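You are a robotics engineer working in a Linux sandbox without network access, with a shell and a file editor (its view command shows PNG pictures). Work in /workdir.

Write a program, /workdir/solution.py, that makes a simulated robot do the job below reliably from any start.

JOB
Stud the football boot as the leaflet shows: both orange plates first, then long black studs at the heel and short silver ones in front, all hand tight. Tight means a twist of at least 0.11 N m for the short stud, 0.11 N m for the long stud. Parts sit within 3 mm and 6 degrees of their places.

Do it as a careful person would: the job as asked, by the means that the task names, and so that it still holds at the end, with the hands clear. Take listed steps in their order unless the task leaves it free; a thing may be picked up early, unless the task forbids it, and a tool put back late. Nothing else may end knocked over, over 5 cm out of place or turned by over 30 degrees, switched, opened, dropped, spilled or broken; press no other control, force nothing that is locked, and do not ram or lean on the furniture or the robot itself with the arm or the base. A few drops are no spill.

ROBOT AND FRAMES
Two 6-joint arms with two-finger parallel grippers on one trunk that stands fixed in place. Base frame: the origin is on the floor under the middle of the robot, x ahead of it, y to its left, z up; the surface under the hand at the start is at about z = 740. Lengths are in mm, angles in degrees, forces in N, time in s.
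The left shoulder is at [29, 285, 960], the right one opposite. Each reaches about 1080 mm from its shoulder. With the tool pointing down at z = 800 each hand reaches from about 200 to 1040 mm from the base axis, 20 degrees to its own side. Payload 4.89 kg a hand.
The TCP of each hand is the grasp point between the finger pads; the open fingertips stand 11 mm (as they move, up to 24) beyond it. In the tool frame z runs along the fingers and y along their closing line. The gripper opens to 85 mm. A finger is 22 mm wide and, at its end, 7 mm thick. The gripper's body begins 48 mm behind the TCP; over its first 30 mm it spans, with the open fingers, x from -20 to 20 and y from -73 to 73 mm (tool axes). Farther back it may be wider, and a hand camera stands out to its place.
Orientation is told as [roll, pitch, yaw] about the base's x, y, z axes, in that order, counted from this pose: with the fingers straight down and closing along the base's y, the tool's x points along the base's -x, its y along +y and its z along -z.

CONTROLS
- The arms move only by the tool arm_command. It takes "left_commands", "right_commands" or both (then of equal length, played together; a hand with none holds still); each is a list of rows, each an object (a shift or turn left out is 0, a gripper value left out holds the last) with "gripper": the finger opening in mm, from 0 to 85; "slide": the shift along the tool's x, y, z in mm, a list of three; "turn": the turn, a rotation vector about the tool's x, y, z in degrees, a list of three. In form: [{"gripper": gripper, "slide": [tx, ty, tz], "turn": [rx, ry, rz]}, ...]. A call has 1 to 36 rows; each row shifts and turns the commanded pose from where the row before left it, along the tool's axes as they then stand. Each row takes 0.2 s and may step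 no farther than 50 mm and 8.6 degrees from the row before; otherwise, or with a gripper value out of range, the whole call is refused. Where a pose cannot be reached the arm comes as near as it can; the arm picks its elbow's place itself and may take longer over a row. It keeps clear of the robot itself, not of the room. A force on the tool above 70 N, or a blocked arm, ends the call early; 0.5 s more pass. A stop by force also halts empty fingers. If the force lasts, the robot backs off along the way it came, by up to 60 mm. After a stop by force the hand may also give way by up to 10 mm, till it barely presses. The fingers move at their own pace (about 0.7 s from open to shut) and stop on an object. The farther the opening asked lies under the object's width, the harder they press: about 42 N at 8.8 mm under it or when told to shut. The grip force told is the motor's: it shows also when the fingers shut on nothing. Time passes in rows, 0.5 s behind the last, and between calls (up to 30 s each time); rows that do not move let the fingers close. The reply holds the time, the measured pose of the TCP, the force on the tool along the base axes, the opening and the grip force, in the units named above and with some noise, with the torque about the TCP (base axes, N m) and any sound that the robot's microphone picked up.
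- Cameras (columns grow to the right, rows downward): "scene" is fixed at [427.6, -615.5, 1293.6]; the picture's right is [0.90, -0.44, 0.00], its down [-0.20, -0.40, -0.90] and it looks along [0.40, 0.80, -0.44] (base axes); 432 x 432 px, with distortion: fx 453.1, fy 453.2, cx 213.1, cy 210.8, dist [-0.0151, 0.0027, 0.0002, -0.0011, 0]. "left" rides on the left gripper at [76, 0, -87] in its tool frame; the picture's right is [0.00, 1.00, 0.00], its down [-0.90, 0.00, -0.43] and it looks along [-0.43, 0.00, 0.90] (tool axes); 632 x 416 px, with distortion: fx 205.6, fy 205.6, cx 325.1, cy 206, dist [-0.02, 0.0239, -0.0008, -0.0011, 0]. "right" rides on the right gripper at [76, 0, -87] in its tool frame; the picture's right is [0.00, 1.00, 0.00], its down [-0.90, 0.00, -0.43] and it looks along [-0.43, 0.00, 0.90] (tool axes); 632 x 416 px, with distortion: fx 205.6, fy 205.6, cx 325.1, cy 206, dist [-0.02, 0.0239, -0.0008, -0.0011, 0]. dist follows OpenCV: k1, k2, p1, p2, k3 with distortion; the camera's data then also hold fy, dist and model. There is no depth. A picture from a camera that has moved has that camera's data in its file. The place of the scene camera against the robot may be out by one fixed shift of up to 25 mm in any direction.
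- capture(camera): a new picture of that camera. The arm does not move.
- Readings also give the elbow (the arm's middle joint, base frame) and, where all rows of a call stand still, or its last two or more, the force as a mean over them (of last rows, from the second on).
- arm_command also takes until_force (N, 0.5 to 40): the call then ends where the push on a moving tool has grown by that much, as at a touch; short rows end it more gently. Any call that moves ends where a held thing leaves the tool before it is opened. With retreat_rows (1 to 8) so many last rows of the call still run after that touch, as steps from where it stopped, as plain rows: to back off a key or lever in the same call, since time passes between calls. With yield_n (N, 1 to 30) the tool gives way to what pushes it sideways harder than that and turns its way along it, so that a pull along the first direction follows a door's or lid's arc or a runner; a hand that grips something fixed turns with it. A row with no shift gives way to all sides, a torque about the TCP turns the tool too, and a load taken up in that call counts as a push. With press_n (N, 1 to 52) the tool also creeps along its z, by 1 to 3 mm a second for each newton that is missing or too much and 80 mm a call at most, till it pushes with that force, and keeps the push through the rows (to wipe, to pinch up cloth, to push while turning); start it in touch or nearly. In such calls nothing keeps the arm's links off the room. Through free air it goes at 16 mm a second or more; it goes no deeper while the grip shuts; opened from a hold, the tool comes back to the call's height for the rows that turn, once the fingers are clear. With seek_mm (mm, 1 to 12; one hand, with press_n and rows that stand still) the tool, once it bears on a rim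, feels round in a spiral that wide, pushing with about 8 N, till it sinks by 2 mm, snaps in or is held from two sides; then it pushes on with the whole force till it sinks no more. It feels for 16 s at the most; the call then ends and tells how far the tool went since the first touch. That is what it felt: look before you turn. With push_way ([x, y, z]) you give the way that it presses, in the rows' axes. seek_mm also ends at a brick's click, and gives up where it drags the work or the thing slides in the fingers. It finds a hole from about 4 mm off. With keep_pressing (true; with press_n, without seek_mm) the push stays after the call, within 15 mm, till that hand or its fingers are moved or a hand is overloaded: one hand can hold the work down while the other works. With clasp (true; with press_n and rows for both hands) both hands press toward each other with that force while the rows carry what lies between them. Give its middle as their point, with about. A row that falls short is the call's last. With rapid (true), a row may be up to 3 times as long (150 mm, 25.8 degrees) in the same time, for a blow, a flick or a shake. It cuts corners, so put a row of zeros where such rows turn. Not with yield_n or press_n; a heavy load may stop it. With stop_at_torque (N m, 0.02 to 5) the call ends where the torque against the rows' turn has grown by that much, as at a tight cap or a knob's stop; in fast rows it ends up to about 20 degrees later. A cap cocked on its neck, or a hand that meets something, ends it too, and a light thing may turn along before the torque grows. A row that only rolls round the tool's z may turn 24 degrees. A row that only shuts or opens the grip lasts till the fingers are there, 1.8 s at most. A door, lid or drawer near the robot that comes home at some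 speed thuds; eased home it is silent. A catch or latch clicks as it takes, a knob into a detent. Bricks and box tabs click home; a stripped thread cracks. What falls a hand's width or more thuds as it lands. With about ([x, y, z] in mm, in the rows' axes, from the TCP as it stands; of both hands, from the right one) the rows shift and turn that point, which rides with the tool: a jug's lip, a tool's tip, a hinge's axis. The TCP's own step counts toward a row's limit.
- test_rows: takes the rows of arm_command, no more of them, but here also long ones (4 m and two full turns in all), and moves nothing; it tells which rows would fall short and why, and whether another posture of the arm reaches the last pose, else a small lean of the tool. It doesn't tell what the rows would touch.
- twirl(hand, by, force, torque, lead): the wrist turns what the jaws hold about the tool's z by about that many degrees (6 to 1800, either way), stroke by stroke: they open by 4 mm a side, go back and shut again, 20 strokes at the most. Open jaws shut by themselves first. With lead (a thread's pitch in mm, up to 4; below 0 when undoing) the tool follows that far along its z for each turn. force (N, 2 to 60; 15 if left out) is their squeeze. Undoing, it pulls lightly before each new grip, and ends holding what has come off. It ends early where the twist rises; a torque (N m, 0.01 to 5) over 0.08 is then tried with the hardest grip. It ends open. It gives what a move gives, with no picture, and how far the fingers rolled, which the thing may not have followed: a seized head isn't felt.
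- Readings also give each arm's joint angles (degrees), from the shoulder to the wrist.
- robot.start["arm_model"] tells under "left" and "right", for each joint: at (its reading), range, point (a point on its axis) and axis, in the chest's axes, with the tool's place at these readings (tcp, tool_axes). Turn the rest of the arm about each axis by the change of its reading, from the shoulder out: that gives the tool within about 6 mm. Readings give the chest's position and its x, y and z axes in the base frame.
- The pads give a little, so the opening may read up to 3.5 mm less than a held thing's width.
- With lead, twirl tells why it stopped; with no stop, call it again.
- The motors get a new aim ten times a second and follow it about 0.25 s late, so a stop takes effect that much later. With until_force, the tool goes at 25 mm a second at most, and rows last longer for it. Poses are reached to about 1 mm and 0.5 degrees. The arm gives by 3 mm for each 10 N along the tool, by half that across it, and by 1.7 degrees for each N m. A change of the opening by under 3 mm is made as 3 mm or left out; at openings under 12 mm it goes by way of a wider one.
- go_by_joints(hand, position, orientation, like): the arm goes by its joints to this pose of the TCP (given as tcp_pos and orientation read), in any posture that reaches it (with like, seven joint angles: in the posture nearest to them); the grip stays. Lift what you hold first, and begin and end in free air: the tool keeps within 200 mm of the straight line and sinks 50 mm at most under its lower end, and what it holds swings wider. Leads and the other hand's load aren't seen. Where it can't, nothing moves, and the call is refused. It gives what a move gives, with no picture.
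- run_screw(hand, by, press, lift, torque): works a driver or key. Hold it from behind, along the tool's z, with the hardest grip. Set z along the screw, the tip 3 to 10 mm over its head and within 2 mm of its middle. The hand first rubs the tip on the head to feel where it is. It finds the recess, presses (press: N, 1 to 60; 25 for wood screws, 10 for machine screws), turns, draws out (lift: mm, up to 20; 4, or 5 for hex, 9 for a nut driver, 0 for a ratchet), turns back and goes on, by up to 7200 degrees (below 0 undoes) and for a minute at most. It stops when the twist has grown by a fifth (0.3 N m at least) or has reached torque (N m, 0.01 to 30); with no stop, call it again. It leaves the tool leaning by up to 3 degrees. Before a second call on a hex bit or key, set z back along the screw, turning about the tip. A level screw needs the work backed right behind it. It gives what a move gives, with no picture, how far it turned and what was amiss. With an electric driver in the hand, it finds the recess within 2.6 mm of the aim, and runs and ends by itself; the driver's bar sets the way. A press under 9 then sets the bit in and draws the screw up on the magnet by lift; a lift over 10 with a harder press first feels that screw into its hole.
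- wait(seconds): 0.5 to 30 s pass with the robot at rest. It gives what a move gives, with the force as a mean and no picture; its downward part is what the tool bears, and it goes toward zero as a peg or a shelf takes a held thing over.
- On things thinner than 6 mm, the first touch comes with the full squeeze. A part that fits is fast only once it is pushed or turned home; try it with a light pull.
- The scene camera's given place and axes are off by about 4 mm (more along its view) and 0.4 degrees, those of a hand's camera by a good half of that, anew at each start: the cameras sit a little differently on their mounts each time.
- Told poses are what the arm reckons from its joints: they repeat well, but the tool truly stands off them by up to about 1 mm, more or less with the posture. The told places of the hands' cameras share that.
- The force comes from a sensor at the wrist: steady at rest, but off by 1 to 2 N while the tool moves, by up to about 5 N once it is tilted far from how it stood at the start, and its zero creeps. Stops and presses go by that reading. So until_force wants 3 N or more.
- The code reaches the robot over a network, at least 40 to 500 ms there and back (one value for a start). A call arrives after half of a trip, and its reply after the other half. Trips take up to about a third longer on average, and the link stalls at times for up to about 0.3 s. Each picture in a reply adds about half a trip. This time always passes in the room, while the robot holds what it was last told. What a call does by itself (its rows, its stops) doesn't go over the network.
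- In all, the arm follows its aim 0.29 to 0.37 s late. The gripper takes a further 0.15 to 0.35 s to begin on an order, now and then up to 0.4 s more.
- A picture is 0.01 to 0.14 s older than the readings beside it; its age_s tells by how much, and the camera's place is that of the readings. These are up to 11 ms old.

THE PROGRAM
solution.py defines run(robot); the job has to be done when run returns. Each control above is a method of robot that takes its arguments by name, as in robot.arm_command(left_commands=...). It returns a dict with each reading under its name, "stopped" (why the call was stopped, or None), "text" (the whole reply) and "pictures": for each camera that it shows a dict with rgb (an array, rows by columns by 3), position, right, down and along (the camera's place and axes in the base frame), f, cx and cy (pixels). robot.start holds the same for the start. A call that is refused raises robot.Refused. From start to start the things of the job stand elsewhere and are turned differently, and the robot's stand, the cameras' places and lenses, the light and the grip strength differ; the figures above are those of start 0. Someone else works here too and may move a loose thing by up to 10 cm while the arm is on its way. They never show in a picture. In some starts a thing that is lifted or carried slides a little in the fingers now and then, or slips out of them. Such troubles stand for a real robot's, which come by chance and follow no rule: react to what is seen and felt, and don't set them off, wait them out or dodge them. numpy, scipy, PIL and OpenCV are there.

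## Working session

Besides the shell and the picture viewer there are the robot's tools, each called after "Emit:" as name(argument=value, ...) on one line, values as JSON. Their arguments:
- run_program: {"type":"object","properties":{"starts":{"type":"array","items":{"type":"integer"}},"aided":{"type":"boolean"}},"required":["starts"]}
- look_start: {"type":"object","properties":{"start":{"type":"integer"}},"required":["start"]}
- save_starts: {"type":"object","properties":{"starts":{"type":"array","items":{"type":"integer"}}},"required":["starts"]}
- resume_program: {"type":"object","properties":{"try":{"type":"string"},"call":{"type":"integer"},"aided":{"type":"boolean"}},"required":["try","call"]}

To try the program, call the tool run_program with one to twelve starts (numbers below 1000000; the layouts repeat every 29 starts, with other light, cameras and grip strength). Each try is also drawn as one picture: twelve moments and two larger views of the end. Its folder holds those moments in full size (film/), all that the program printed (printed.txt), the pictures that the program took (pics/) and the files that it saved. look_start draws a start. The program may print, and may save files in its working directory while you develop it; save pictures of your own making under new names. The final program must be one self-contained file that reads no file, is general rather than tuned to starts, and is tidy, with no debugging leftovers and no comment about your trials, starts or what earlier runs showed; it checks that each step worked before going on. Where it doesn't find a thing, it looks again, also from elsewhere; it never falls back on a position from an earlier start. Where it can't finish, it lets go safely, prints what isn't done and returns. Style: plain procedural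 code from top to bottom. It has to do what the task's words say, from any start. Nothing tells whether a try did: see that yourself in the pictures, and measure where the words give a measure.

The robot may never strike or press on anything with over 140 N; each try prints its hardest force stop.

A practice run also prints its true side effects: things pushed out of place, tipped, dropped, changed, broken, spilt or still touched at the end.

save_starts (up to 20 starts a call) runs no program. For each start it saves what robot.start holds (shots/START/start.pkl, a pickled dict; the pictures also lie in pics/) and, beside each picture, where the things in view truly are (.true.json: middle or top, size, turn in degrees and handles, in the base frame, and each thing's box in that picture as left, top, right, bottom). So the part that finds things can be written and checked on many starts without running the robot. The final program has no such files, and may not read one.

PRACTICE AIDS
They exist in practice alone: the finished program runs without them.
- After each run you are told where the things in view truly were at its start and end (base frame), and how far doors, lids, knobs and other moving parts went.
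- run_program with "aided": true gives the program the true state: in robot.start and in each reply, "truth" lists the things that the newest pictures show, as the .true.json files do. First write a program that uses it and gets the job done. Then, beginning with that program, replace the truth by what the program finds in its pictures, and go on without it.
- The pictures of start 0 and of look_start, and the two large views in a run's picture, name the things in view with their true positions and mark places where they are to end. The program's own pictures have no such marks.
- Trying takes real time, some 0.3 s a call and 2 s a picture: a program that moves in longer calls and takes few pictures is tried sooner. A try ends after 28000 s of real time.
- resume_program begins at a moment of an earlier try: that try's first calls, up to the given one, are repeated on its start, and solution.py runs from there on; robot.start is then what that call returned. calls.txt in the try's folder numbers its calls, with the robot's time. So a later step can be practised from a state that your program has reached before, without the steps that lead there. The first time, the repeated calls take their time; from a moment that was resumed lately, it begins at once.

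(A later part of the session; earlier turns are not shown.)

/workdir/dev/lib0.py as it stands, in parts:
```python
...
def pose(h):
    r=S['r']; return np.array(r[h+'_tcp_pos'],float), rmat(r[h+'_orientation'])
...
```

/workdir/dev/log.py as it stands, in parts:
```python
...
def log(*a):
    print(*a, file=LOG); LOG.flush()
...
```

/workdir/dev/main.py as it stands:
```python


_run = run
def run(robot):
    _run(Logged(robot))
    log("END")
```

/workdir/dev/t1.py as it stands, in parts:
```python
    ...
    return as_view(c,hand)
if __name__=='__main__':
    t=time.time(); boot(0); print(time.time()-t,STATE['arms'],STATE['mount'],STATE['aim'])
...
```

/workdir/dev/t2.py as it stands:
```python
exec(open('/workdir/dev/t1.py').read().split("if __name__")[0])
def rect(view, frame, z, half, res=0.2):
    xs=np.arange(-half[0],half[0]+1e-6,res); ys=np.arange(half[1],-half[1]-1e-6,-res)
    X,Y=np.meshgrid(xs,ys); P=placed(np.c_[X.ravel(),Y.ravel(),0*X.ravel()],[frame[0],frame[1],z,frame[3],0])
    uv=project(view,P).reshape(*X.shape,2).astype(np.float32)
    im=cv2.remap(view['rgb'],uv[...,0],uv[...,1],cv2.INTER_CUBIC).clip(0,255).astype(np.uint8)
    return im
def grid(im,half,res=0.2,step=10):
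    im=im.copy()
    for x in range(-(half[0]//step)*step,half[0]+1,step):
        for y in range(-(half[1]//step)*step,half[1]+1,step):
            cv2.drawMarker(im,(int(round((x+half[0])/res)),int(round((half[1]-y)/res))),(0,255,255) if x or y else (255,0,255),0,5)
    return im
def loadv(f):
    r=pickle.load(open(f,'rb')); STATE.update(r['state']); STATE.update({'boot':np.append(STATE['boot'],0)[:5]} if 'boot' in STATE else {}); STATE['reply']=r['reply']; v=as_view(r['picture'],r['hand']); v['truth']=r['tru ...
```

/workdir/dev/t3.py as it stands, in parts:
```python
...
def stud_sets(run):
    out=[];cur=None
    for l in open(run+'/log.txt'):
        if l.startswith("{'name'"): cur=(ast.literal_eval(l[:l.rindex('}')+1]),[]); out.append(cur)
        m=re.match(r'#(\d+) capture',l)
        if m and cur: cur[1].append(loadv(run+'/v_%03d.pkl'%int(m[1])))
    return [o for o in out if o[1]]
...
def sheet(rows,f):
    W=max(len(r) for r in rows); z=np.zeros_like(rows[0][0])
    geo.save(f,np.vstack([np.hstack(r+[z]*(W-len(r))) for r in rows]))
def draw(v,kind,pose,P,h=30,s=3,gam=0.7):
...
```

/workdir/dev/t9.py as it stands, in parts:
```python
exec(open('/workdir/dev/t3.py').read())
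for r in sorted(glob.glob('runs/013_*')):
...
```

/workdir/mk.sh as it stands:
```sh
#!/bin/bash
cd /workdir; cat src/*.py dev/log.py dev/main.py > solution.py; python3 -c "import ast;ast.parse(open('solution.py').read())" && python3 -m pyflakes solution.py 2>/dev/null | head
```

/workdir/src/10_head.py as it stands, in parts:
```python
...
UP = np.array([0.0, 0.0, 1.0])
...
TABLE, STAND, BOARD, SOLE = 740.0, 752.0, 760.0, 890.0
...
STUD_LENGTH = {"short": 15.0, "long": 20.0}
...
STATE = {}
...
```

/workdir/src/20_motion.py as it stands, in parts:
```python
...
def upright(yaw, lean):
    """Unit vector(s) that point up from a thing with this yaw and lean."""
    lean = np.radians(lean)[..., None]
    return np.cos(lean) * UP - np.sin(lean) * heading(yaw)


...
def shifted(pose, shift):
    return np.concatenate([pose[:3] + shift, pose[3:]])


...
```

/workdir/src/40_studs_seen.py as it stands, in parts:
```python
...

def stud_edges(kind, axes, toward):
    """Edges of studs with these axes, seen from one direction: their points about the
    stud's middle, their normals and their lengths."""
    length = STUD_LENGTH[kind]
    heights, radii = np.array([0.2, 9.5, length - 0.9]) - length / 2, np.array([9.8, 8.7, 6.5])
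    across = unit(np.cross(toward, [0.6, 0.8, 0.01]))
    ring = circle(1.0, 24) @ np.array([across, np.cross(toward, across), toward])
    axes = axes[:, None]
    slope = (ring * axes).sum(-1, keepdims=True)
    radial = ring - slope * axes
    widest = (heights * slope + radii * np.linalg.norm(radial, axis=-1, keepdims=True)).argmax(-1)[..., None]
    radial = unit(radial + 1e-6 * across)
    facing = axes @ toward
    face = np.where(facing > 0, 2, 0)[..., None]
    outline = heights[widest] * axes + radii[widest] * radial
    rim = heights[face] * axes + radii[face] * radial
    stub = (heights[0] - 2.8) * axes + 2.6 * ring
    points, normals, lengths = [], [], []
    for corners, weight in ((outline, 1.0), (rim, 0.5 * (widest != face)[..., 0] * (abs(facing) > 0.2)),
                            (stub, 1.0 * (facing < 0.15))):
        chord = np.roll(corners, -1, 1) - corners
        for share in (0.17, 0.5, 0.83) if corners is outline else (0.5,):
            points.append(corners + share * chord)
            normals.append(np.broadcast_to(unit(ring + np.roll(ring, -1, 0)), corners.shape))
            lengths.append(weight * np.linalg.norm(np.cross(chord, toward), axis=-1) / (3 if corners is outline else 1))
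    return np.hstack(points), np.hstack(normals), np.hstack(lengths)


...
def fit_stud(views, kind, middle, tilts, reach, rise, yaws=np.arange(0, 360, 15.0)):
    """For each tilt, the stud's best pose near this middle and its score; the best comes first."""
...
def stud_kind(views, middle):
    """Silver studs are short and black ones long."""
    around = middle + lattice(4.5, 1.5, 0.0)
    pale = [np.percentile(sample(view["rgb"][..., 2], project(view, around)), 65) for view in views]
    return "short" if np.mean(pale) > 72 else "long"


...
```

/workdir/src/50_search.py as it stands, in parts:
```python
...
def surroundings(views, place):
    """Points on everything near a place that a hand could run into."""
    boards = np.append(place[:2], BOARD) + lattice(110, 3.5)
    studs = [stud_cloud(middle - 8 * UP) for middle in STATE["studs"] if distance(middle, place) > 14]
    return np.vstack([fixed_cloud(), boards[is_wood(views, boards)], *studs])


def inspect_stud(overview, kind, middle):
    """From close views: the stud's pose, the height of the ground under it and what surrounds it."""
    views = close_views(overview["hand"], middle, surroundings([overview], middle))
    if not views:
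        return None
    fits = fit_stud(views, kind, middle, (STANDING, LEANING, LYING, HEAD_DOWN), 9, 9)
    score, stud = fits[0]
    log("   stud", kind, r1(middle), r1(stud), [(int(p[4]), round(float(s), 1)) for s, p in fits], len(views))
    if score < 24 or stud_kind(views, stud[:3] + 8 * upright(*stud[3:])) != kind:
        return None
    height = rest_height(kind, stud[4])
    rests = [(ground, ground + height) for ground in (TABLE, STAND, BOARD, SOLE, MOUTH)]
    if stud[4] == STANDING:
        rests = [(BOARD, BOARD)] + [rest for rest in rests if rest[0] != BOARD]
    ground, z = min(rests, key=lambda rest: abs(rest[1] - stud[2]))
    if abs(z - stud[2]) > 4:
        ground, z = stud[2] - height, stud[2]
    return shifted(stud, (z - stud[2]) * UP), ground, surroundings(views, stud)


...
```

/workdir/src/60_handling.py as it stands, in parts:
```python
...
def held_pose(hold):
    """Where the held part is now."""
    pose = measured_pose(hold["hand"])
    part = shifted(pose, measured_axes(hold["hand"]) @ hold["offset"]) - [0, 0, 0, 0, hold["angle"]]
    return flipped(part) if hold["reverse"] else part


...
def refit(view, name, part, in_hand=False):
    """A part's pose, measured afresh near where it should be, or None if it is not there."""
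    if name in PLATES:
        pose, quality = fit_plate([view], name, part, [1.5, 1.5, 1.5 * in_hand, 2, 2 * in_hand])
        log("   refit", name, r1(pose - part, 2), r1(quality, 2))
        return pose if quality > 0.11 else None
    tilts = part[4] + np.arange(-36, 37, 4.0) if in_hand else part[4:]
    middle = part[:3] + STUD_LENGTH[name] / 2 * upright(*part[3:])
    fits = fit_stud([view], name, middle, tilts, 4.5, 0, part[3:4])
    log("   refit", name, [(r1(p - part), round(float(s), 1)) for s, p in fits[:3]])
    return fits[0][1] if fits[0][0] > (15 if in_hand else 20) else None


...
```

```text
   plan 138.1 right [957.2, -222.0, 768.5, -36.0, 32.0] [970.2, -231.5, 749.7, -36.0, 98.0]
      -> 740.0 {'hand': 'right', 'name': 'short', 'reverse': F, 'offset': ([-3.65, -0.  , 24.44]), 'angle': (-66.0)} 0 0.8s
   free [[655.5474320394244, 43.906625739559004, 740.0], [679.5474270222214, 43.922144299875484, 740.0]]
runs/013_start36 [835.3  -10.71   0.   -90.42   0.  ]
   forefoot {'hand': 'left', 'name': 'forefoot', 'reverse': F, 'offset': ([ 0. ,  0. , 30.9]), 'angle': (0.0)} True 0.1s
   heel {'hand': 'left', 'name': 'heel', 'reverse': F, 'offset': ([ 0.  ,  0.  , 22.67]), 'angle': (0.0)} True 0.1s
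   strokes [('left', 328, (0.0)), ('left', 328, (0.0)), ('left', 328, (0.0)), ('left', 156, (6.0)), ('left', 328, (0.0)), ('right', 328, (0.0))]
   stud short [781.0, -168.0, 749.0] [786.0, -167.2, 750.5, 9.0, 98.0] [(98, 36.1), (180, 30.1), (29, 26.1), (0, 24.1)] 3
   plan 137.3 right [770.2, -169.7, 768.5, 9.0, 32.0] [786.0, -167.2, 749.7, 9.0, 98.0]
      -> 740.0 {'hand': 'right', 'name': 'short', 'reverse': F, 'offset': ([-3.65,  0.  , 24.44]), 'angle': (-66.0)} 0 1.5s
   stud short [662.0, -192.0, 765.0] [662.0, -191.8, 760.2, 0.0, 0.0] [(0, 36.8), (98, 27.6), (180, 27.5), (29, 27.5)] 2
   plan -6.0 right [662.0, -191.8, 786.0, 8.8, 0.0] [662.0, -191.8, 760.0, 8.8, 0.0]
      -> 760.0 {'hand': 'right', 'name': 'short', 'reverse': F, 'offset': ([ 0.  ,  0.  , 25.99]), 'angle': (0.0)} 328 1.2s
   stud long [669.0, -242.0, 768.0] [668.2, -241.5, 760.6, 0.0, 0.0] [(0, 40.7), (180, 30.1), (98, 27.5), (29, 27.1)] 2
   plan -6.0 left [668.2, -241.5, 786.0, -38.8, 0.0] [668.2, -241.5, 760.0, -38.8, 0.0]
      -> 760.0 {'hand': 'left', 'name': 'long', 'reverse': F, 'offset': ([ 0.  ,  0.  , 25.99]), 'angle': (0.0)} 328 1.3s
   free [[655.7204215980232, 46.62298616405438, 740.0], [679.719764438774, 46.44538207596137, 740.0]]
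runs/013_start40 [ 871.24 -117.99    0.    -89.88    0.  ]
   forefoot {'hand': 'right', 'name': 'forefoot', 'reverse': T, 'offset': ([ 0. ,  0. , 30.9]), 'angle': (0.0)} True 0.2s
   heel {'hand': 'left', 'name': 'heel', 'reverse': F, 'offset': ([-4.  , -0.  , 23.66]), 'angle': (-8.0)} True 0.2s
   strokes [('left', 328, (0.0)), ('left', 109, (12.0)), ('right', 328, (0.0)), ('right', 141, (6.0)), ('right', 328, (0.0)), ('right', 328, (0.0))]
   stud long [880.0, -309.0, 751.0] [881.4, -313.0, 743.8, 297.0, 29.0] [(29, 27.8), (98, 24.8), (0, 17.2), (180, 17.0)] 3
   plan 102.3 right [881.8, -311.3, 767.8, -1.9, 8.0] [881.6, -311.3, 744.3, -1.9, 15.0]
      -> 740.0 {'hand': 'right', 'name': 'long', 'reverse': F, 'offset': ([ 3.51, -0.  , 23.16]), 'angle': (-6.993767986863702)} 0 1.9s
   stud short [789.0, -228.0, 765.0] [789.0, -228.2, 758.3, 0.0, 0.0] [(0, 42.2), (29, 33.4), (180, 31.5), (98, 28.6)] 2
   plan -6.0 right [789.0, -228.2, 786.0, 4.5, 0.0] [789.0, -228.2, 760.0, 4.5, 0.0]
      -> 760.0 {'hand': 'right', 'name': 'short', 'reverse': F, 'offset': ([ 0.  ,  0.  , 25.99]), 'angle': (0.0)} 328 1.1s
   stud long [791.0, -278.0, 768.0] [791.5, -278.0, 759.0, 0.0, 0.0] [(0, 42.7), (180, 29.6), (98, 29.1), (29, 28.8)] 2
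   plan 12.1 right [788.2, -278.0, 787.3, 0.6, 8.0] [791.5, -278.0, 760.0, 0.6, 0.0]
      -> 760.0 {'hand': 'right', 'name': 'long', 'reverse': F, 'offset': ([ 0.56,  0.  , 27.48]), 'angle': (8.0)} 125 1.1s
   free [[691.1201563748723, -62.35919256954363, 740.0], [715.1201048984649, -62.309484774283845, 740.0]]
runs/013_start46 [872.    23.09   0.   -90.09   0.  ]
   forefoot {'hand': 'left', 'name': 'forefoot', 'reverse': T, 'offset': ([-4.  ,  0.  , 31.95]), 'angle': (-8.0)} True 0.1s
   heel {'hand': 'left', 'name': 'heel', 'reverse': F, 'offset': ([ 0.  ,  0.  , 22.67]), 'angle': (0.0)} True 0.1s
   strokes [('left', 328, (0.0)), ('left', 328, (0.0)), ('left', 328, (0.0)), ('left', 125, (12.0)), ('right', 328, (0.0)), ('right', 125, (18.0))]
   stud short [906.0, -111.0, 749.0] [912.4, -114.4, 744.3, 339.0, 98.0] [(98, 42.3), (29, 33.4), (180, 30.2), (0, 28.7)] 1
   plan 220.4 right [899.7, -117.4, 767.4, 26.2, 32.0] [912.3, -111.2, 744.6, 26.2, 101.7]
      -> 734.6437982572004 {'hand': 'right', 'name': 'short', 'reverse': F, 'offset': ([ 0.25,  0.  , 26.7 ]), 'angle': (-69.68550224139932)} 0 0.9s
   free [[692.0960523960287, 79.3887031265947, 740.0], [716.0960194955915, 79.34896372669631, 740.0]]
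```

```bash
cd /workdir; python3 - <<'EOF'
def sub(f,a,b):
    s=open(f).read(); assert a in s,(f,a); open(f,'w').write(s.replace(a,b,1))
S='src/50_search.py'
sub(S,'''    if abs(z - stud[2]) > 4:
        ground, z = stud[2] - height, stud[2]
    return shifted(stud, (z - stud[2]) * UP), ground, surroundings(views, stud)''','''    if abs(z - stud[2]) > 4 and stud[2] > TABLE + height:
        ground, z = stud[2] - height, stud[2]
    middle = stud_middle(kind, shifted(stud, (z - stud[2]) * UP))
    stud = fit_stud(views, kind, middle, stud[4:], 4.5, 0, stud[3] + np.arange(-10, 11, 10))[0][1]
    return stud, ground, surroundings(views, stud)''')
sub(S,'stud_kind(views, stud[:3] + 8 * upright(*stud[3:]))','stud_kind(views, stud_middle(kind, stud))')
sub('src/40_studs_seen.py','def stud_edges(','''def stud_middle(kind, pose):
    return pose[:3] + STUD_LENGTH[kind] / 2 * upright(*pose[3:])


def stud_edges(''')
sub('src/60_handling.py','''    middle = part[:3] + STUD_LENGTH[name] / 2 * upright(*part[3:])
    fits = fit_stud([view], name, middle, tilts''','''    fits = fit_stud([view], name, stud_middle(name, part), tilts''')
EOF
./mk.sh
```

```text
(no output)
```

Emit:
run_program(starts=[58,38,60,69], aided=true)

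```text
start 58: the program ran to its end; ended at 1667 s after 802 calls; force stops 0; side effects: none; picture: runs/014_start58/film.png
truly, at the start (base frame, mm): forefoot plate middle [739.0, 244.0, 768.0], turned -87.0 degrees; heel plate middle [842.0, 251.0, 762.0], turned -87.0 degrees; short stud middle [746.0, -61.0, 765.0], turned -101.0 degrees; short stud middle [727.0, -159.0, 765.0], turned -101.0 degrees; short stud middle [897.0, -141.0, 750.0], turned 120.0 degrees; short stud middle [789.0, -120.0, 765.0], turned -101.0 degrees; long stud middle [736.0, -110.0, 768.0], turned -101.0 degrees; long stud middle [779.0, -169.0, 768.0], turned -101.0 degrees; plate rest middle [784.0, 248.0, 750.0], turned -87.0 degrees
truly, at the end (base frame, mm): forefoot plate middle [836.0, -12.0, 898.0], turned -90.0 degrees; heel plate middle [838.0, 132.0, 892.0], turned -90.0 degrees; short stud middle [864.0, 17.0, 900.0], turned -123.0 degrees; short stud middle [811.0, -41.0, 900.0], turned -149.0 degrees; short stud middle [810.0, 17.0, 900.0], turned 125.0 degrees; short stud middle [857.0, -41.0, 900.0], turned -117.0 degrees; long stud middle [819.0, 132.0, 903.0], turned -22.0 degrees; long stud middle [859.0, 132.0, 903.0], turned -16.0 degrees
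The short stud for socket 3: the arm fell short.
The short stud for socket 4: it no longer sits properly in the fingers.
The short stud for socket 6: it no longer sits properly in the fingers.
The long stud for socket 1: stopped in row 15 (left hand): the held thing left the tool; the commanded pose is now the measured one.
The long stud for socket 1: it does not meet its socket.
Both plates are on and all six studs are tight.

start 38: the program ran to its end; ended at 689 s after 394 calls; force stops 111, the hardest at 106 N; side effects: fb fore is still touched; picture: runs/014_start38/film.png
truly, at the start (base frame, mm): forefoot plate middle [701.0, 270.0, 768.0], turned -90.0 degrees; heel plate middle [804.0, 271.0, 762.0], turned -90.0 degrees; short stud middle [760.0, -224.0, 765.0], turned -63.0 degrees; short stud middle [806.0, -313.0, 765.0], turned -63.0 degrees; short stud middle [809.0, -199.0, 765.0], turned -63.0 degrees; short stud middle [831.0, -244.0, 765.0], turned -63.0 degrees; long stud middle [783.0, -268.0, 768.0], turned -63.0 degrees; long stud middle [854.0, -289.0, 768.0], turned -63.0 degrees
truly, at the end (base frame, mm): forefoot plate middle [837.0, -12.0, 898.0], turned -90.0 degrees; heel plate middle [838.0, 133.0, 893.0], turned -90.0 degrees; short stud middle [681.0, 44.0, 749.0], turned -12.0 degrees; short stud middle [806.0, -313.0, 765.0], turned -63.0 degrees; short stud middle [809.0, -199.0, 765.0], turned -63.0 degrees; short stud middle [810.0, 17.0, 900.0], turned 99.0 degrees; long stud middle [783.0, -268.0, 768.0], turned -63.0 degrees; long stud middle [854.0, -289.0, 768.0], turned -63.0 degrees; stud holder middle [807.0, -256.0, 750.0], turned -63.0 degrees; plate rest middle [746.0, 271.0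, 750.0], turned -90.0 degrees; boot leaflet middle [1104.0, 24.0, 873.0], turned -91.0 degrees
the stop); the commanded pose is now the measured one.
Backing off: stopped in row 3 (right hand): the force on the tool passed its limit at 99 N (the readings are from after the stop); the commanded pose is now the measured one.
The right hand: stopped in row 3 (right hand): the force on the tool passed its limit at 86 N (the readings are from after the stop); the commanded pose is now the measured one.
Backing off: stopped in row 3 (right hand): the force on the tool passed its limit at 81 N (the readings are from after the stop); the commanded pose is now the measured one.
The right hand: stopped in row 3 (right hand): the force on the tool passed its limit at 79 N (the readings are from after the stop); the commanded pose is now the measured one.
Backing off: stopped in row 3 (right hand): the force on the tool passed its limit at 80 N (the readings are from after the stop); the commanded pose is now the measured one.
The right hand: stopped in row 3 (right hand): the force on the tool passed its limit at 99 N (the readings are from after the stop); the commanded pose is now the measured one.
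Backing off: stopped in row 3 (right hand): the force on the tool passed its limit at 100 N (the readings are from after the stop); the commanded pose is now the measured one.
The right hand: stopped in row 3 (right hand): the force on the tool passed its limit at 99 N (the readings are from after the stop); the commanded pose is now the measured one.
Backing off: stopped in row 3 (right hand): the force on the tool passed its limit at 102 N (the readings are from after the stop); the commanded pose is now the measured one.
The right hand: stopped in row 3 (right hand): the force on the tool passed its limit at 102 N (the readings are from after the stop); the commanded pose is now the measured one.
Backing off: stopped in row 3 (right hand): the force on the tool passed its limit at 99 N (the readings are from after the stop); the commanded pose is now the measured one.
The right hand: stopped in row 3 (right hand): the force on the tool passed its limit at 101 N (the readings are from after the stop); the commanded pose is now the measured one.
Backing off: stopped in row 3 (right hand): the force on the tool passed its limit at 80 N (the readings are from after the stop); the commanded pose is now the measured one.
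Not done: the short stud in socket 4, the short stud in socket 5, the short stud in socket 6, the long stud in socket 1, the long stud in socket 2.

start 60: the program ran to its end; ended at 2052 s after 984 calls; force stops 0; side effects: none; picture: runs/014_start60/film.png
truly, at the start (base frame, mm): forefoot plate middle [797.0, 382.0, 768.0], turned -67.0 degrees; heel plate middle [891.0, 423.0, 762.0], turned -67.0 degrees; short stud middle [737.0, -60.0, 765.0], turned -59.0 degrees; short stud middle [789.0, -146.0, 765.0], turned -59.0 degrees; short stud middle [841.0, 4.0, 749.0], turned 120.0 degrees; short stud middle [809.0, -75.0, 765.0], turned -59.0 degrees; long stud middle [763.0, -103.0, 768.0], turned -59.0 degrees; long stud middle [835.0, -118.0, 768.0], turned -59.0 degrees
truly, at the end (base frame, mm): forefoot plate middle [872.0, 94.0, 898.0], turned -90.0 degrees; heel plate middle [874.0, 239.0, 892.0], turned -90.0 degrees; short stud middle [741.0, 346.0, 749.0], turned -127.0 degrees; short stud middle [899.0, 123.0, 900.0], turned -61.0 degrees; short stud middle [846.0, 65.0, 900.0], turned -27.0 degrees; short stud middle [845.0, 123.0, 900.0], turned -49.0 degrees; long stud middle [854.0, 238.0, 903.0], turned 32.0 degrees; long stud middle [894.0, 238.0, 903.0], turned 15.0 degrees
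The boot: the boot's sockets do not show from near by.
The boot: the boot's sockets do not show from near by.
The boot: the boot's sockets do not show from near by.
The boot: the boot's sockets do not show from near by.
The boot: the boot's sockets do not show from near by.
The boot: the boot's sockets do not show from near by.
The boot: the boot's sockets do not show from near by.
The boot: the boot's sockets do not show from near by.
The boot: the boot's sockets do not show from near by.
The short stud for socket 6: stopped in row 15 (left hand): the held thing left the tool; the commanded pose is now the measured one.
The short stud for socket 6: it is no longer where it was seen.
The short stud for socket 6: it is no longer where it was seen.
The short stud for socket 6: it is no longer where it was seen.
The short stud for socket 6: it is no longer where it was seen.
The short stud for socket 6: stopped in row 10 (left hand): the held thing left the tool; the commanded pose is now the measured one.
The short stud for socket 6: stopped in row 3 (right hand): the held thing left the tool; the commanded pose is now the measured one.
The short stud for socket 6: stopped in row 5 (left hand): the held thing left the tool; the commanded pose is now the measured one.
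Not done: the short stud in socket 6.

start 69: the program ran to its end; ended at 3118 s after 1352 calls; force stops 0; side effects: none; picture: runs/014_start69/film.png
truly, at the start (base frame, mm): forefoot plate middle [718.0, 148.0, 768.0], turned -84.0 degrees; heel plate middle [820.0, 160.0, 762.0], turned -84.0 degrees; short stud middle [789.0, -228.0, 765.0], turned -87.0 degrees; short stud middle [794.0, -328.0, 765.0], turned -87.0 degrees; short stud middle [843.0, -226.0, 765.0], turned -87.0 degrees; short stud middle [845.0, -276.0, 765.0], turned -87.0 degrees; long stud middle [791.0, -278.0, 768.0], turned -87.0 degrees; long stud middle [880.0, -309.0, 751.0], turned -33.0 degrees; plate rest middle [763.0, 154.0, 750.0], turned -84.0 degrees
truly, at the end (base frame, mm): forefoot plate middle [872.0, -119.0, 898.0], turned -90.0 degrees; heel plate middle [874.0, 27.0, 892.0], turned 90.0 degrees; short stud middle [846.0, -147.0, 900.0], turned -117.0 degrees; short stud middle [794.0, -328.0, 765.0], turned -87.0 degrees; short stud middle [845.0, -89.0, 900.0], turned -94.0 degrees; short stud middle [892.0, -147.0, 900.0], turned -9.0 degrees; long stud middle [854.0, 26.0, 903.0], turned -65.0 degrees; long stud middle [880.0, -309.0, 751.0], turned -33.0 degrees
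The short stud for socket 4: it no longer sits properly in the fingers.
The short stud for socket 4: it no longer sits properly in the fingers.
The short stud for socket 4: it no longer sits properly in the fingers.
The short stud for socket 4: it no longer sits properly in the fingers.
The short stud for socket 4: it no longer sits properly in the fingers.
The short stud for socket 4: it no longer sits properly in the fingers.
The short stud for socket 4: it no longer sits properly in the fingers.
The short stud for socket 4: it no longer sits properly in the fingers.
The short stud for socket 4: it no longer sits properly in the fingers.
The short stud for socket 4: it no longer sits properly in the fingers.
The long stud for socket 2: the fingers met something on their way to it.
The long stud for socket 2: it is no longer where it was seen.
The long stud for socket 2: no picture shows a loose long stud.
The long stud for socket 2: neither hand can get at it.
The long stud for socket 2: it is no longer where it was seen.
The long stud for socket 2: it is no longer where it was seen.
The long stud for socket 2: it is no longer where it was seen.
The long stud for socket 2: no picture shows a loose long stud.
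The long stud for socket 2: it is no longer where it was seen.
The long stud for socket 2: it is no longer where it was seen.
Not done: the short stud in socket 4, the long stud in socket 2.
```

```bash
cd /workdir; grep -v '^#' runs/014_start58/log.txt | cut -c1-210 | head -120
```

```text
   boot left [838.09, -11.62, -1.0, -89.59, 0.0] 0.0 [817.9, 76.7, 945.1]
   boot left [836.79, -11.94, -0.31, -89.64, 0.0] 0.55 [865.3, 62.3, 945.1]
   boot left [836.6, -11.15, -0.62, -89.74, 0.0] 0.0 [850.3, 15.3, 945.0]
   boot left [837.36, -10.8, -0.88, -89.89, 0.0] 0.49 [804.0, 29.3, 945.2]
   boot left [837.07, -11.37, -0.59, -89.77, -0.0, 0.5, -0.35]
   boot right [837.24, -12.15, -1.44, -89.91, 0.0] 0.51 [804.1, 58.4, 945.3]
   boot right [836.62, -12.19, -1.25, -89.88, 0.0] 0.62 [807.1, 57.9, 945.7]
   boot right [836.47, -11.02, -0.62, -90.13, 0.0] 0.63 [831.4, 17.3, 945.3]
   boot right [837.8, -11.2, -0.94, -90.01, 0.0] 0.0 [823.2, 12.8, 946.0]
   boot right [836.93, -11.65, -1.1, -89.97, 0.0, 0.57, 0.27]
   plate forefoot [738.8, 244.3, 760.0, -90.0, 0.0] [739.3, 244.6, 760.8, -87.0, 0.0] 0.18
   seated? [0.0, -4.5, 6.75, -2.0, 0.0] 0.01
   refit forefoot [0.56, 0.09, 0.0, 0.0, 0.0] 0.19
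   truth-held [0.6, -0.3, 0.5] -90.0 0 expected lean -0.1
   refit forefoot [1.31, -0.09, -0.09, 0.25, 0.0] 0.21
   touch True [-1.13, -0.5, 2.5, -0.23, 0.0]
   truth-held [0.5, 0.1, 0.4] -90.0 0 expected lean -0.1
   refit forefoot [1.41, -0.19, -0.56, 0.38, -0.63] 0.2
   touch True [1.43, -0.14, 4.5, -0.13, -0.1]
   truth-held [0.3, -0.6, 0.0] -90.0 0 expected lean -0.1
   refit forefoot [1.41, -0.19, -0.66, 0.5, -0.63] 0.2
   touch True [-2.07, -0.24, -0.1, -0.13, -0.1]
   seated? [-0.94, -0.38, -0.75, 0.0, 0.0] 0.18
   plate heel [840.8, 250.4, 760.0, 0.0, 0.0] [841.6, 250.6, 760.4, 3.4, 0.0] 0.2
   seated? [4.88, 6.38, -10.12, -6.5, 0.0] 0.01
   seated? [4.88, 6.38, -10.12, -6.5, 0.0] 0.01
   refit heel [0.19, 0.28, 0.0, 0.0, 0.0] 0.19
   plate heel [658.9, 44.3, 740.0, -20.0, 0.0] [657.4, 43.3, 744.9, -21.8, 0.0] 0.36
   seated? [30.0, 1.5, -19.5, -40.0, 0.0] 0.0
   seated? [30.0, 1.5, -19.5, -40.0, 0.0] 0.0
   refit heel [0.28, 0.66, 0.0, 1.0, 0.0] 0.3
   truth-held [0.2, -0.0, 0.4] -90.0 0 expected lean -0.0
   refit heel [0.09, 0.09, -0.19, 0.25, -0.5] 0.18
   touch True [0.25, -0.08, 0.0, -0.03, -0.0]
   seated? [0.19, 0.19, 0.19, 0.25, 0.0] 0.2
   spots [(43, 'short', [726.0, -158.0, 768.0]), (42, 'long', [779.0, -170.0, 768.0]), (42, 'long', [736.0, -112.0, 768.0]), (42, 'short', [900.0, -140.0, 750.0]), (38, 'short', [790.0, -119.0, 768.0]), (34, 's
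   stud short [726.0, -158.2, 768.0] [726.7, -158.8, 760.8, 0.0, 0.0] [(0, 42.3), (29, 30.7), (98, 30.1), (180, 29.3)] 2
   plan -6.0 right [726.7, -158.7, 786.0, 10.6, 0.0] [726.7, -158.7, 760.0, 10.6, 0.0]
   refit short [([-0.2, 0.0, 0.0, 0.0, 0.0], 39.0)]
   truth-held [0.5, -0.3, 0.5] 73.0 1 expected lean 0.1
   refit short [([-1.3, -0.6, 0.2, 0.0, 12.0], 22.3), ([0.0, -0.2, 0.0, 0.0, 0.0], 21.9), ([0.5, -0.1, 0.0, 0.0, -4.0], 21.4)]
    >> right hand out of reach, approached as far as the arm can: row 17 (row 17: joint 3 at its end (1 is at the shoulder); short by 3.0 mm and 8.0 degrees)
TROUBLE The short stud for socket 3 the arm fell short
   spots [(44, 'long', [733.0, -107.0, 768.0]), (44, 'long', [775.0, -166.0, 768.0]), (42, 'short', [901.0, -146.0, 750.0]), (38, 'short', [747.0, -62.0, 768.0]), (37, 'short', [656.0, 43.0, 750.0]), (37, 'shor
   stud short [900.5, -145.6, 750.0] [896.7, -141.3, 742.7, 0.0, 0.0] [(0, 40.3), (180, 33.2), (29, 32.8), (98, 28.8)] 2
   plan -4.5 right [896.3, -141.1, 767.7, 84.7, 0.0] [896.3, -141.1, 744.0, 84.7, 0.0]
   refit short [([0.2, -0.3, 0.0, 0.0, 0.0], 44.9)]
   truth-held [-0.4, 0.3, 0.4] -139.0 4 expected lean -0.2
   refit short [([0.5, -1.0, 0.0, 0.0, -4.0], 21.9), ([1.0, 0.4, 0.1, 0.0, -8.0], 21.7), ([-1.0, -0.5, 0.0, 0.0, 4.0], 21.4)]
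   touch [0.0, 0.0, -1.2]
   pull 3.8 [-0.35, -0.24, 1.2]
   caught 54.66666666666666
   turned 382.7 None
   turned 710.7 None
   turned 1038.7 None
   turned 1366.7 None
   turned 1536.2 stopped in row 9 (right hand): the torque grew by the amount asked; the commanded pose is now the measured one
   turned 1545.0 stopped in row 8 (right hand): the torque grew by the amount asked; the commanded pose is now the measured one
   spots [(45, 'long', [776.0, -166.0, 768.0]), (44, 'long', [734.0, -107.0, 768.0]), (41, 'short', [655.0, 43.0, 750.0]), (38, 'short', [746.0, -62.0, 768.0]), (34, 'short', [792.0, -124.0, 768.0]), (25, 'long
   stud short [654.9, 42.9, 750.0] [655.1, 42.7, 744.0, 0.0, 0.0] [(0, 43.8), (180, 32.9), (29, 30.4), (98, 30.0)] 2
   plan 7.2 left [652.4, 43.8, 769.0, -21.4, 8.0] [655.1, 42.7, 744.0, -21.4, 0.0]
   refit short [([0.0, 0.2, 0.0, 0.0, 0.0], 39.6)]
   truth-held [-0.0, 0.0, -1.2] -6.0 3 expected lean -0.1
   refit short [([0.8, 2.5, 0.4, 0.0, 20.0], 21.3), ([0.9, 2.7, 0.6, 0.0, 24.0], 20.7), ([0.5, 2.2, 0.3, 0.0, 16.0], 20.7)]
   spots [(43, 'long', [777.0, -167.0, 768.0]), (42, 'long', [733.0, -107.0, 768.0]), (41, 'short', [705.0, 92.0, 750.0]), (38, 'short', [747.0, -62.0, 768.0]), (36, 'short', [792.0, -124.0, 768.0]), (22, 'long
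   stud short [705.5, 92.0, 750.0] [706.2, 89.1, 744.2, 249.0, 29.0] [(29, 40.9), (0, 34.4), (180, 31.5), (98, 26.8)] 2
   plan 20.6 right [708.1, 94.0, 771.6, 66.0, -8.0] [706.0, 89.2, 744.7, 66.0, -29.0]
   refit short [([0.4, 0.4, 0.0, 0.0, 0.0], 33.8)]
   truth-held [-0.1, -0.5, 0.0] 56.0 3 expected lean 0.0
   refit short [([-0.3, 3.9, 1.1, 0.0, 32.0], 19.0), ([0.2, 0.0, 0.0, 0.0, 0.0], 18.6), ([-0.4, 4.3, 1.4, 0.0, 36.0], 18.2)]
   spots [(45, 'long', [775.0, -166.0, 768.0]), (44, 'long', [733.0, -107.0, 768.0]), (40, 'short', [655.0, 41.0, 750.0]), (37, 'short', [747.0, -62.0, 768.0]), (32, 'short', [792.0, -124.0, 768.0]), (28, 'shor
   stud short [654.8, 41.3, 750.0] [652.8, 42.3, 744.9, 207.0, 29.0] [(29, 39.8), (0, 33.6), (180, 33.1), (98, 29.0)] 2
   plan 14.3 right [659.9, 46.4, 769.5, 30.0, -16.0] [652.9, 42.3, 744.7, 30.0, -29.0]
   refit short [([0.4, -0.2, 0.0, 0.0, 0.0], 39.0)]
   truth-held [-0.1, 0.2, 0.0] 44.0 6 expected lean 0.1
   refit short [([-3.0, -7.9, 1.4, 0.0, -36.0], 12.7), ([-2.7, -8.0, 0.6, 0.0, -24.0], 12.0), ([-3.5, -2.0, 1.4, 0.0, 36.0], 11.0)]
TROUBLE The short stud for socket 4 it no longer sits properly in the fingers
   spots [(43, 'long', [777.0, -167.0, 768.0]), (42, 'long', [733.0, -107.0, 768.0]), (41, 'short', [745.0, -62.0, 768.0]), (37, 'short', [790.0, -122.0, 768.0]), (35, 'short', [707.0, 94.0, 750.0]), (27, 'shor
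   stud short [745.4, -62.2, 768.0] [746.4, -60.5, 759.6, 0.0, 0.0] [(0, 43.6), (29, 36.0), (180, 32.4), (98, 24.8)] 2
   plan 16.0 left [739.9, -57.5, 787.3, -25.8, 8.0] [746.4, -60.7, 760.0, -25.8, 0.0]
   refit short [([-0.4, 0.3, 0.0, 0.0, 0.0], 40.5)]
   truth-held [-0.0, -0.1, 0.1] -24.0 0 expected lean -0.0
   refit short [([-0.0, -0.2, 0.0, 0.0, -4.0], 20.8), ([-0.5, -1.0, 0.1, 0.0, -8.0], 20.5), ([0.6, 0.7, 0.0, 0.0, 0.0], 19.6)]
   touch [0.0, 0.0, -1.0]
   pull 3.8 [-0.35, -0.16, 0.8]
   caught 54.66666666666667
   turned 195.2 None
   turned 335.8 None
   turned 476.4 None
   turned 617.0 None
   turned 757.5 None
   turned 898.1 None
   turned 1038.7 None
   turned 1179.2 None
   turned 1319.8 None
   turned 1460.4 None
   turned 1535.4 stopped in row 11 (left hand): the torque grew by the amount asked; the commanded pose is now the measured one
   turned 1536.5 stopped in row 3 (left hand): the torque grew by the amount asked; the commanded pose is now the measured one
   spots [(44, 'long', [777.0, -167.0, 768.0]), (43, 'long', [733.0, -107.0, 768.0]), (41, 'short', [707.0, 94.0, 750.0]), (35, 'short', [792.0, -122.0, 768.0]), (23, 'short', [741.0, -41.0, 768.0])]
   stud short [707.1, 93.5, 750.0] [704.7, 92.0, 744.5, 0.0, 0.0] [(0, 41.1), (180, 30.5), (29, 28.6), (98, 27.4)] 2
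   plan -6.0 right [704.9, 92.0, 767.7, 29.1, 0.0] [704.9, 92.0, 744.0, 29.1, 0.0]
   refit short [([-0.3, -0.2, 0.0, 0.0, 0.0], 38.1)]
   truth-held [0.0, 0.4, 0.2] 135.0 2 expected lean 0.3
   refit short [([-1.9, -0.2, 0.2, 0.0, 12.0], 21.0), ([1.3, -2.1, 0.2, 0.0, -12.0], 20.3), ([-2.1, -0.4, 0.3, 0.0, 16.0], 20.0)]
   touch [0.0, 0.0, -0.8]
   pull 3.8 [0.1, -0.72, 1.13]
   caught 54.666666666666686
   turned 382.7 None
   turned 710.7 None
   turned 1038.7 None
   turned 1366.7 None
   turned 1543.0 stopped in row 10 (right hand): the torque grew by the amount asked; the commanded pose is now the measured one
   turned 1544.5 stopped in row 3 (right hand): the torque grew by the amount asked; the commanded pose is now the measured one
   spots [(44, 'long', [734.0, -107.0, 768.0]), (44, 'long', [777.0, -167.0, 768.0]), (38, 'short', [791.0, -122.0, 768.0])]
   stud short [790.5, -122.2, 768.0] [789.5, -119.9, 759.4, 0.0, 0.0] [(0, 36.2), (29, 25.0), (180, 24.9), (98, 21.5)] 2
   plan 14.6 right [782.0, -121.7, 787.3, 12.6, 8.0] [789.1, -120.1, 760.0, 12.6, 0.0]
   refit short [([0.2, -0.2, 0.0, 0.0, 0.0], 37.4)]
   spots [(44, 'long', [777.0, -167.0, 768.0]), (43, 'short', [658.0, 44.0, 750.0]), (43, 'long', [733.0, -107.0, 768.0])]
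   stud short [658.1, 44.4, 750.0] [657.8, 44.5, 744.0, 0.0, 0.0] [(0, 42.8), (180, 32.2), (29, 31.1), (98, 29.7)] 2
   plan -6.0 right [657.6, 44.7, 767.7, 27.7, 0.0] [657.6, 44.7, 744.0, 27.7, 0.0]
```

```bash
cd /workdir; grep -n -B7 -A3 "joint 3 at" runs/014_start58/log.txt | cut -c1-230 | head -24; echo ......; grep -n -m1 -B16 -A12 "TROUBLE" runs/014_start38/log.txt | cut -c1-230; echo; for s in 58 38 60 69; do grep -c . runs/014_start$s/log.txt; grep ">>" runs/014_start$s/log.txt | cut -c1-150 | sed 's/row [0-9]*//g' | sort | uniq -c | sort -rn | head -8; done
```

```text
157-#118 t215.2 r n3  [726.8, -158.3, 795.7] [-0.2, 0.4, 10.8] F [0.1, -0.3, -0.4] T [0.04, 0.02, -0.02] g 18.0 42.1 
158-#119 t222.8 r n34  [810.1, 18.8, 964.2] [0.4, 0.3, -175.0] F [-0.3, -0.1, -0.4] T [0.0, -0.03, 0.01] g 18.0 42.1 
159-#120 t223.8 r n2  [810.1, 17.1, 952.0] [-0.4, 0.3, -174.5] F [0.4, -0.4, -0.6] T [0.05, 0.06, 0.04] g 18.0 41.4 
160-#121 capture right
161-   truth-held [0.5, -0.3, 0.5] 73.0 1 expected lean 0.1
162-   refit short [([-1.3, -0.6, 0.2, 0.0, 12.0], 22.3), ([0.0, -0.2, 0.0, 0.0, 0.0], 21.9), ([0.5, -0.1, 0.0, 0.0, -4.0], 21.4)]
163-#122 t228.1 r n30  [809.8, 14.2, 951.4] [0.1, 6.5, 60.8] F [0.2, 0.4, -0.7] T [-0.09, 0.06, 0.02] g 18.0 41.8 
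164:    >> right hand out of reach, approached as far as the arm can: row 17 (row 17: joint 3 at its end (1 is at the shoulder); short by 3.0 mm and 8.0 degrees)
165-TROUBLE The short stud for socket 3 the arm fell short
166-#123 t229.0 r n1  [809.9, 14.2, 951.6] [0.1, 6.5, 60.8] F [0.0, 0.7, -0.6] T [-0.13, 0.01, 0.03] g 18.0 42.1 
167-#124 t237.0 r n36  [679.5, 46.3, 964.9] [0.2, 11.4, 42.8] F [0.6, 0.1, -0.6] T [-0.02, 0.09, -0.04] g 18.0 41.7 
......
233-   stud short [656.5, 44.9, 750.0] [656.0, 44.9, 743.2, 0.0, 0.0] [(0, 42.4), (180, 32.4), (29, 31.9), (98, 31.5)] 2
234-   plan 8.6 right [653.6, 43.1, 769.0, 27.7, 8.0] [656.2, 44.5, 744.0, 27.7, 0.0]
235-#182 t351.1 r n25  [650.1, 40.4, 966.1] [0.1, -8.2, 28.0] F [-0.6, 0.0, 0.5] T [0.0, -0.09, 0.01] g 50.2 0.0 
236-#183 t352.3 r n1  [650.1, 40.4, 966.1] [0.1, -8.2, 28.0] F [-0.6, 0.4, 0.5] T [-0.05, -0.09, 0.0] g 31.9 0.0 
237-#184 t354.8 r n9  [650.3, 40.7, 797.4] [0.1, -8.2, 28.0] F [-0.3, 0.1, 0.7] T [-0.01, -0.04, 0.0] g 31.9 0.0 
238-#185 capture right
239-   refit short [([-0.2, -0.5, 0.0, 0.0, 0.0], 37.8)]
240-#186 t356.2 r n3  [651.7, 41.6, 785.3] [0.1, -8.2, 28.0] F [-0.4, -0.1, 0.7] T [0.01, -0.05, 0.02] g 31.9 0.1 
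241-#187 t358.7 r n9 {'until_force': 4.0} [653.5, 43.0, 768.9] [0.1, -8.2, 28.0] F [-0.5, -0.2, 0.6] T [0.04, -0.07, 0.01] g 31.9 0.0 
242-#188 t360.2 r n1  [653.5, 43.0, 768.8] [0.1, -8.2, 28.0] F [-0.7, -0.6, 0.7] T [0.1, -0.09, 0.02] g 18.2 43.1 
243-#189 t361.5 r n3  [653.4, 43.0, 779.4] [0.1, -8.2, 28.0] F [-0.1, 0.0, 0.0] T [0.01, -0.02, 0.0] g 18.2 42.7 
244-#190 t365.9 r n18  [854.5, 10.8, 964.9] [0.1, -8.5, 82.7] F [-0.8, -0.1, 0.3] T [0.0, -0.11, -0.01] g 18.2 42.9 
245-#191 t366.9 r n2  [863.7, 14.3, 951.0] [0.1, -8.5, 82.7] F [-0.7, -0.5, 0.8] T [0.06, -0.1, -0.02] g 18.2 42.6 
246-#192 capture right
247-   truth-held [-0.0, -0.1, 0.3] 14.0 2 expected lean 0.3
248-   refit short [([-3.7, 0.4, 1.5, 0.0, 36.0], 13.8), ([-4.0, 0.2, 1.2, 0.0, 32.0], 13.8), ([-5.4, -7.8, 1.1, 0.0, -32.0], 13.4)]
249:TROUBLE The short stud for socket 4 it no longer sits properly in the fingers
250-#193 t368.1 r n1  [863.7, 14.3, 951.2] [0.1, -8.5, 82.7] F [-0.8, -0.3, 0.7] T [0.03, -0.12, -0.01] g 18.2 43.1 
251-#194 t370.8 r n10  [698.7, 88.5, 965.2] [-0.1, -8.2, 29.6] F [0.0, 0.2, -0.3] T [-0.01, -0.01, 0.01] g 18.2 42.1 
252-#195 t373.5 r n10  [702.1, 90.7, 776.9] [0.2, -8.4, 29.1] F [-0.7, -0.1, 1.0] T [0.0, -0.07, 0.01] g 18.2 42.6 
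253-#196 t375.5 r n8 {'until_force': 3.0} [702.4, 91.2, 768.8] [0.2, -8.4, 29.1] F [-0.6, -0.7, 1.3] T [0.08, -0.07, 0.03] g 18.2 42.0 STOP stopped in row 7 (right hand): the force on the tool changed by as much as was asked; the 
254-#197 t376.7 r n1  [702.3, 91.2, 768.8] [0.2, -8.4, 29.1] F [-0.8, -0.5, 0.7] T [0.06, -0.11, 0.02] g 31.5 0.1 
255-#198 t380.0 r n13  [699.3, 89.6, 964.7] [-0.1, -8.0, 29.1] F [0.0, 0.4, 0.3] T [-0.06, 0.01, 0.01] g 31.5 0.0 
256-#199 t380.9 r n1  [699.4, 89.6, 964.6] [-0.1, -8.0, 29.1] F [-0.2, 0.2, -0.4] T [-0.03, -0.04, 0.0] g 31.5 0.1 
257-#200 t382.6 r n5  [647.5, 48.2, 1000.4] [0.2, -0.4, 28.5] F [-0.1, 0.1, 0.0] T [0.0, -0.01, 0.01] g 31.5 0.1 
258-#201 t384.0 r n1  [647.4, 48.0, 1000.5] [0.1, -0.2, 28.5] F [-0.2, 0.3, 0.3] T [-0.04, -0.05, -0.01] g 85.1 0.1 
259-#202 t385.1 r n2  [647.4, 48.0, 1000.5] [0.1, -0.2, 28.5] F [0.0, 0.2, 0.1] T [-0.02, -0.02, -0.01] g 85.1 0.0 
260-#203 capture right
261-   spots [(44, 'short', [706.0, 95.0, 750.0]), (36, 'long', [779.0, -265.0, 768.0]), (34, 'long', [848.0, -284.0, 768.0]), (32, 'short', [808.0, -200.0, 768.0]), (23, 'short', [804.0, -316.0, 768.0]), (22, 'long', [803.0, -299

991
      1     >> right hand out of reach, approached as far as the arm can:  (: joint 3 at its end (1 is at the shoulder); short by 3.0 mm and 8.0 d
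      1     >> heard: thud
584
      1     >> heard: thud
1255
      2     >> heard: thud
1669
```

```bash
cd /workdir; cat > dev/held.py <<'EOF'
exec(open('/workdir/dev/t3.py').read())
def held_views(pat):
    out=[]
    for r in sorted(glob.glob(pat)):
        L=open(r+'/log.txt').read().split('\n')
        for i,l in enumerate(L):
            m=re.match(r'#(\d+) capture',l)
            if m and 'truth-held' in L[i+1] and ('short' in L[i+2] or 'long' in L[i+2]): out.append((r+'/v_%03d.pkl'%int(m[1]),L[i+1]))
    return out
if __name__=='__main__':
    ims=[]
    for f,l in held_views(sys.argv[1]):
        v=loadv(f); h=STATE['hold']; p=held_pose(h); im=draw(v,h['name'],p,stud_middle(h['name'],p),h=32,s=3,gam=0.6)
        cv2.putText(im,f[-12:-4]+' %d'%h['angle'],(2,12),0,.4,(255,255,0)); cv2.putText(im,l[14:].replace('expected lean','').replace(' ',''),(2,186),0,.36,(255,255,0)); ims.append(im)
    print(len(ims)); sheet([ims[i:i+9] for i in range(0,min(len(ims),45),9)],'v/a.png')
EOF
python3 dev/held.py 'runs/014_*'
```

```text
42
```

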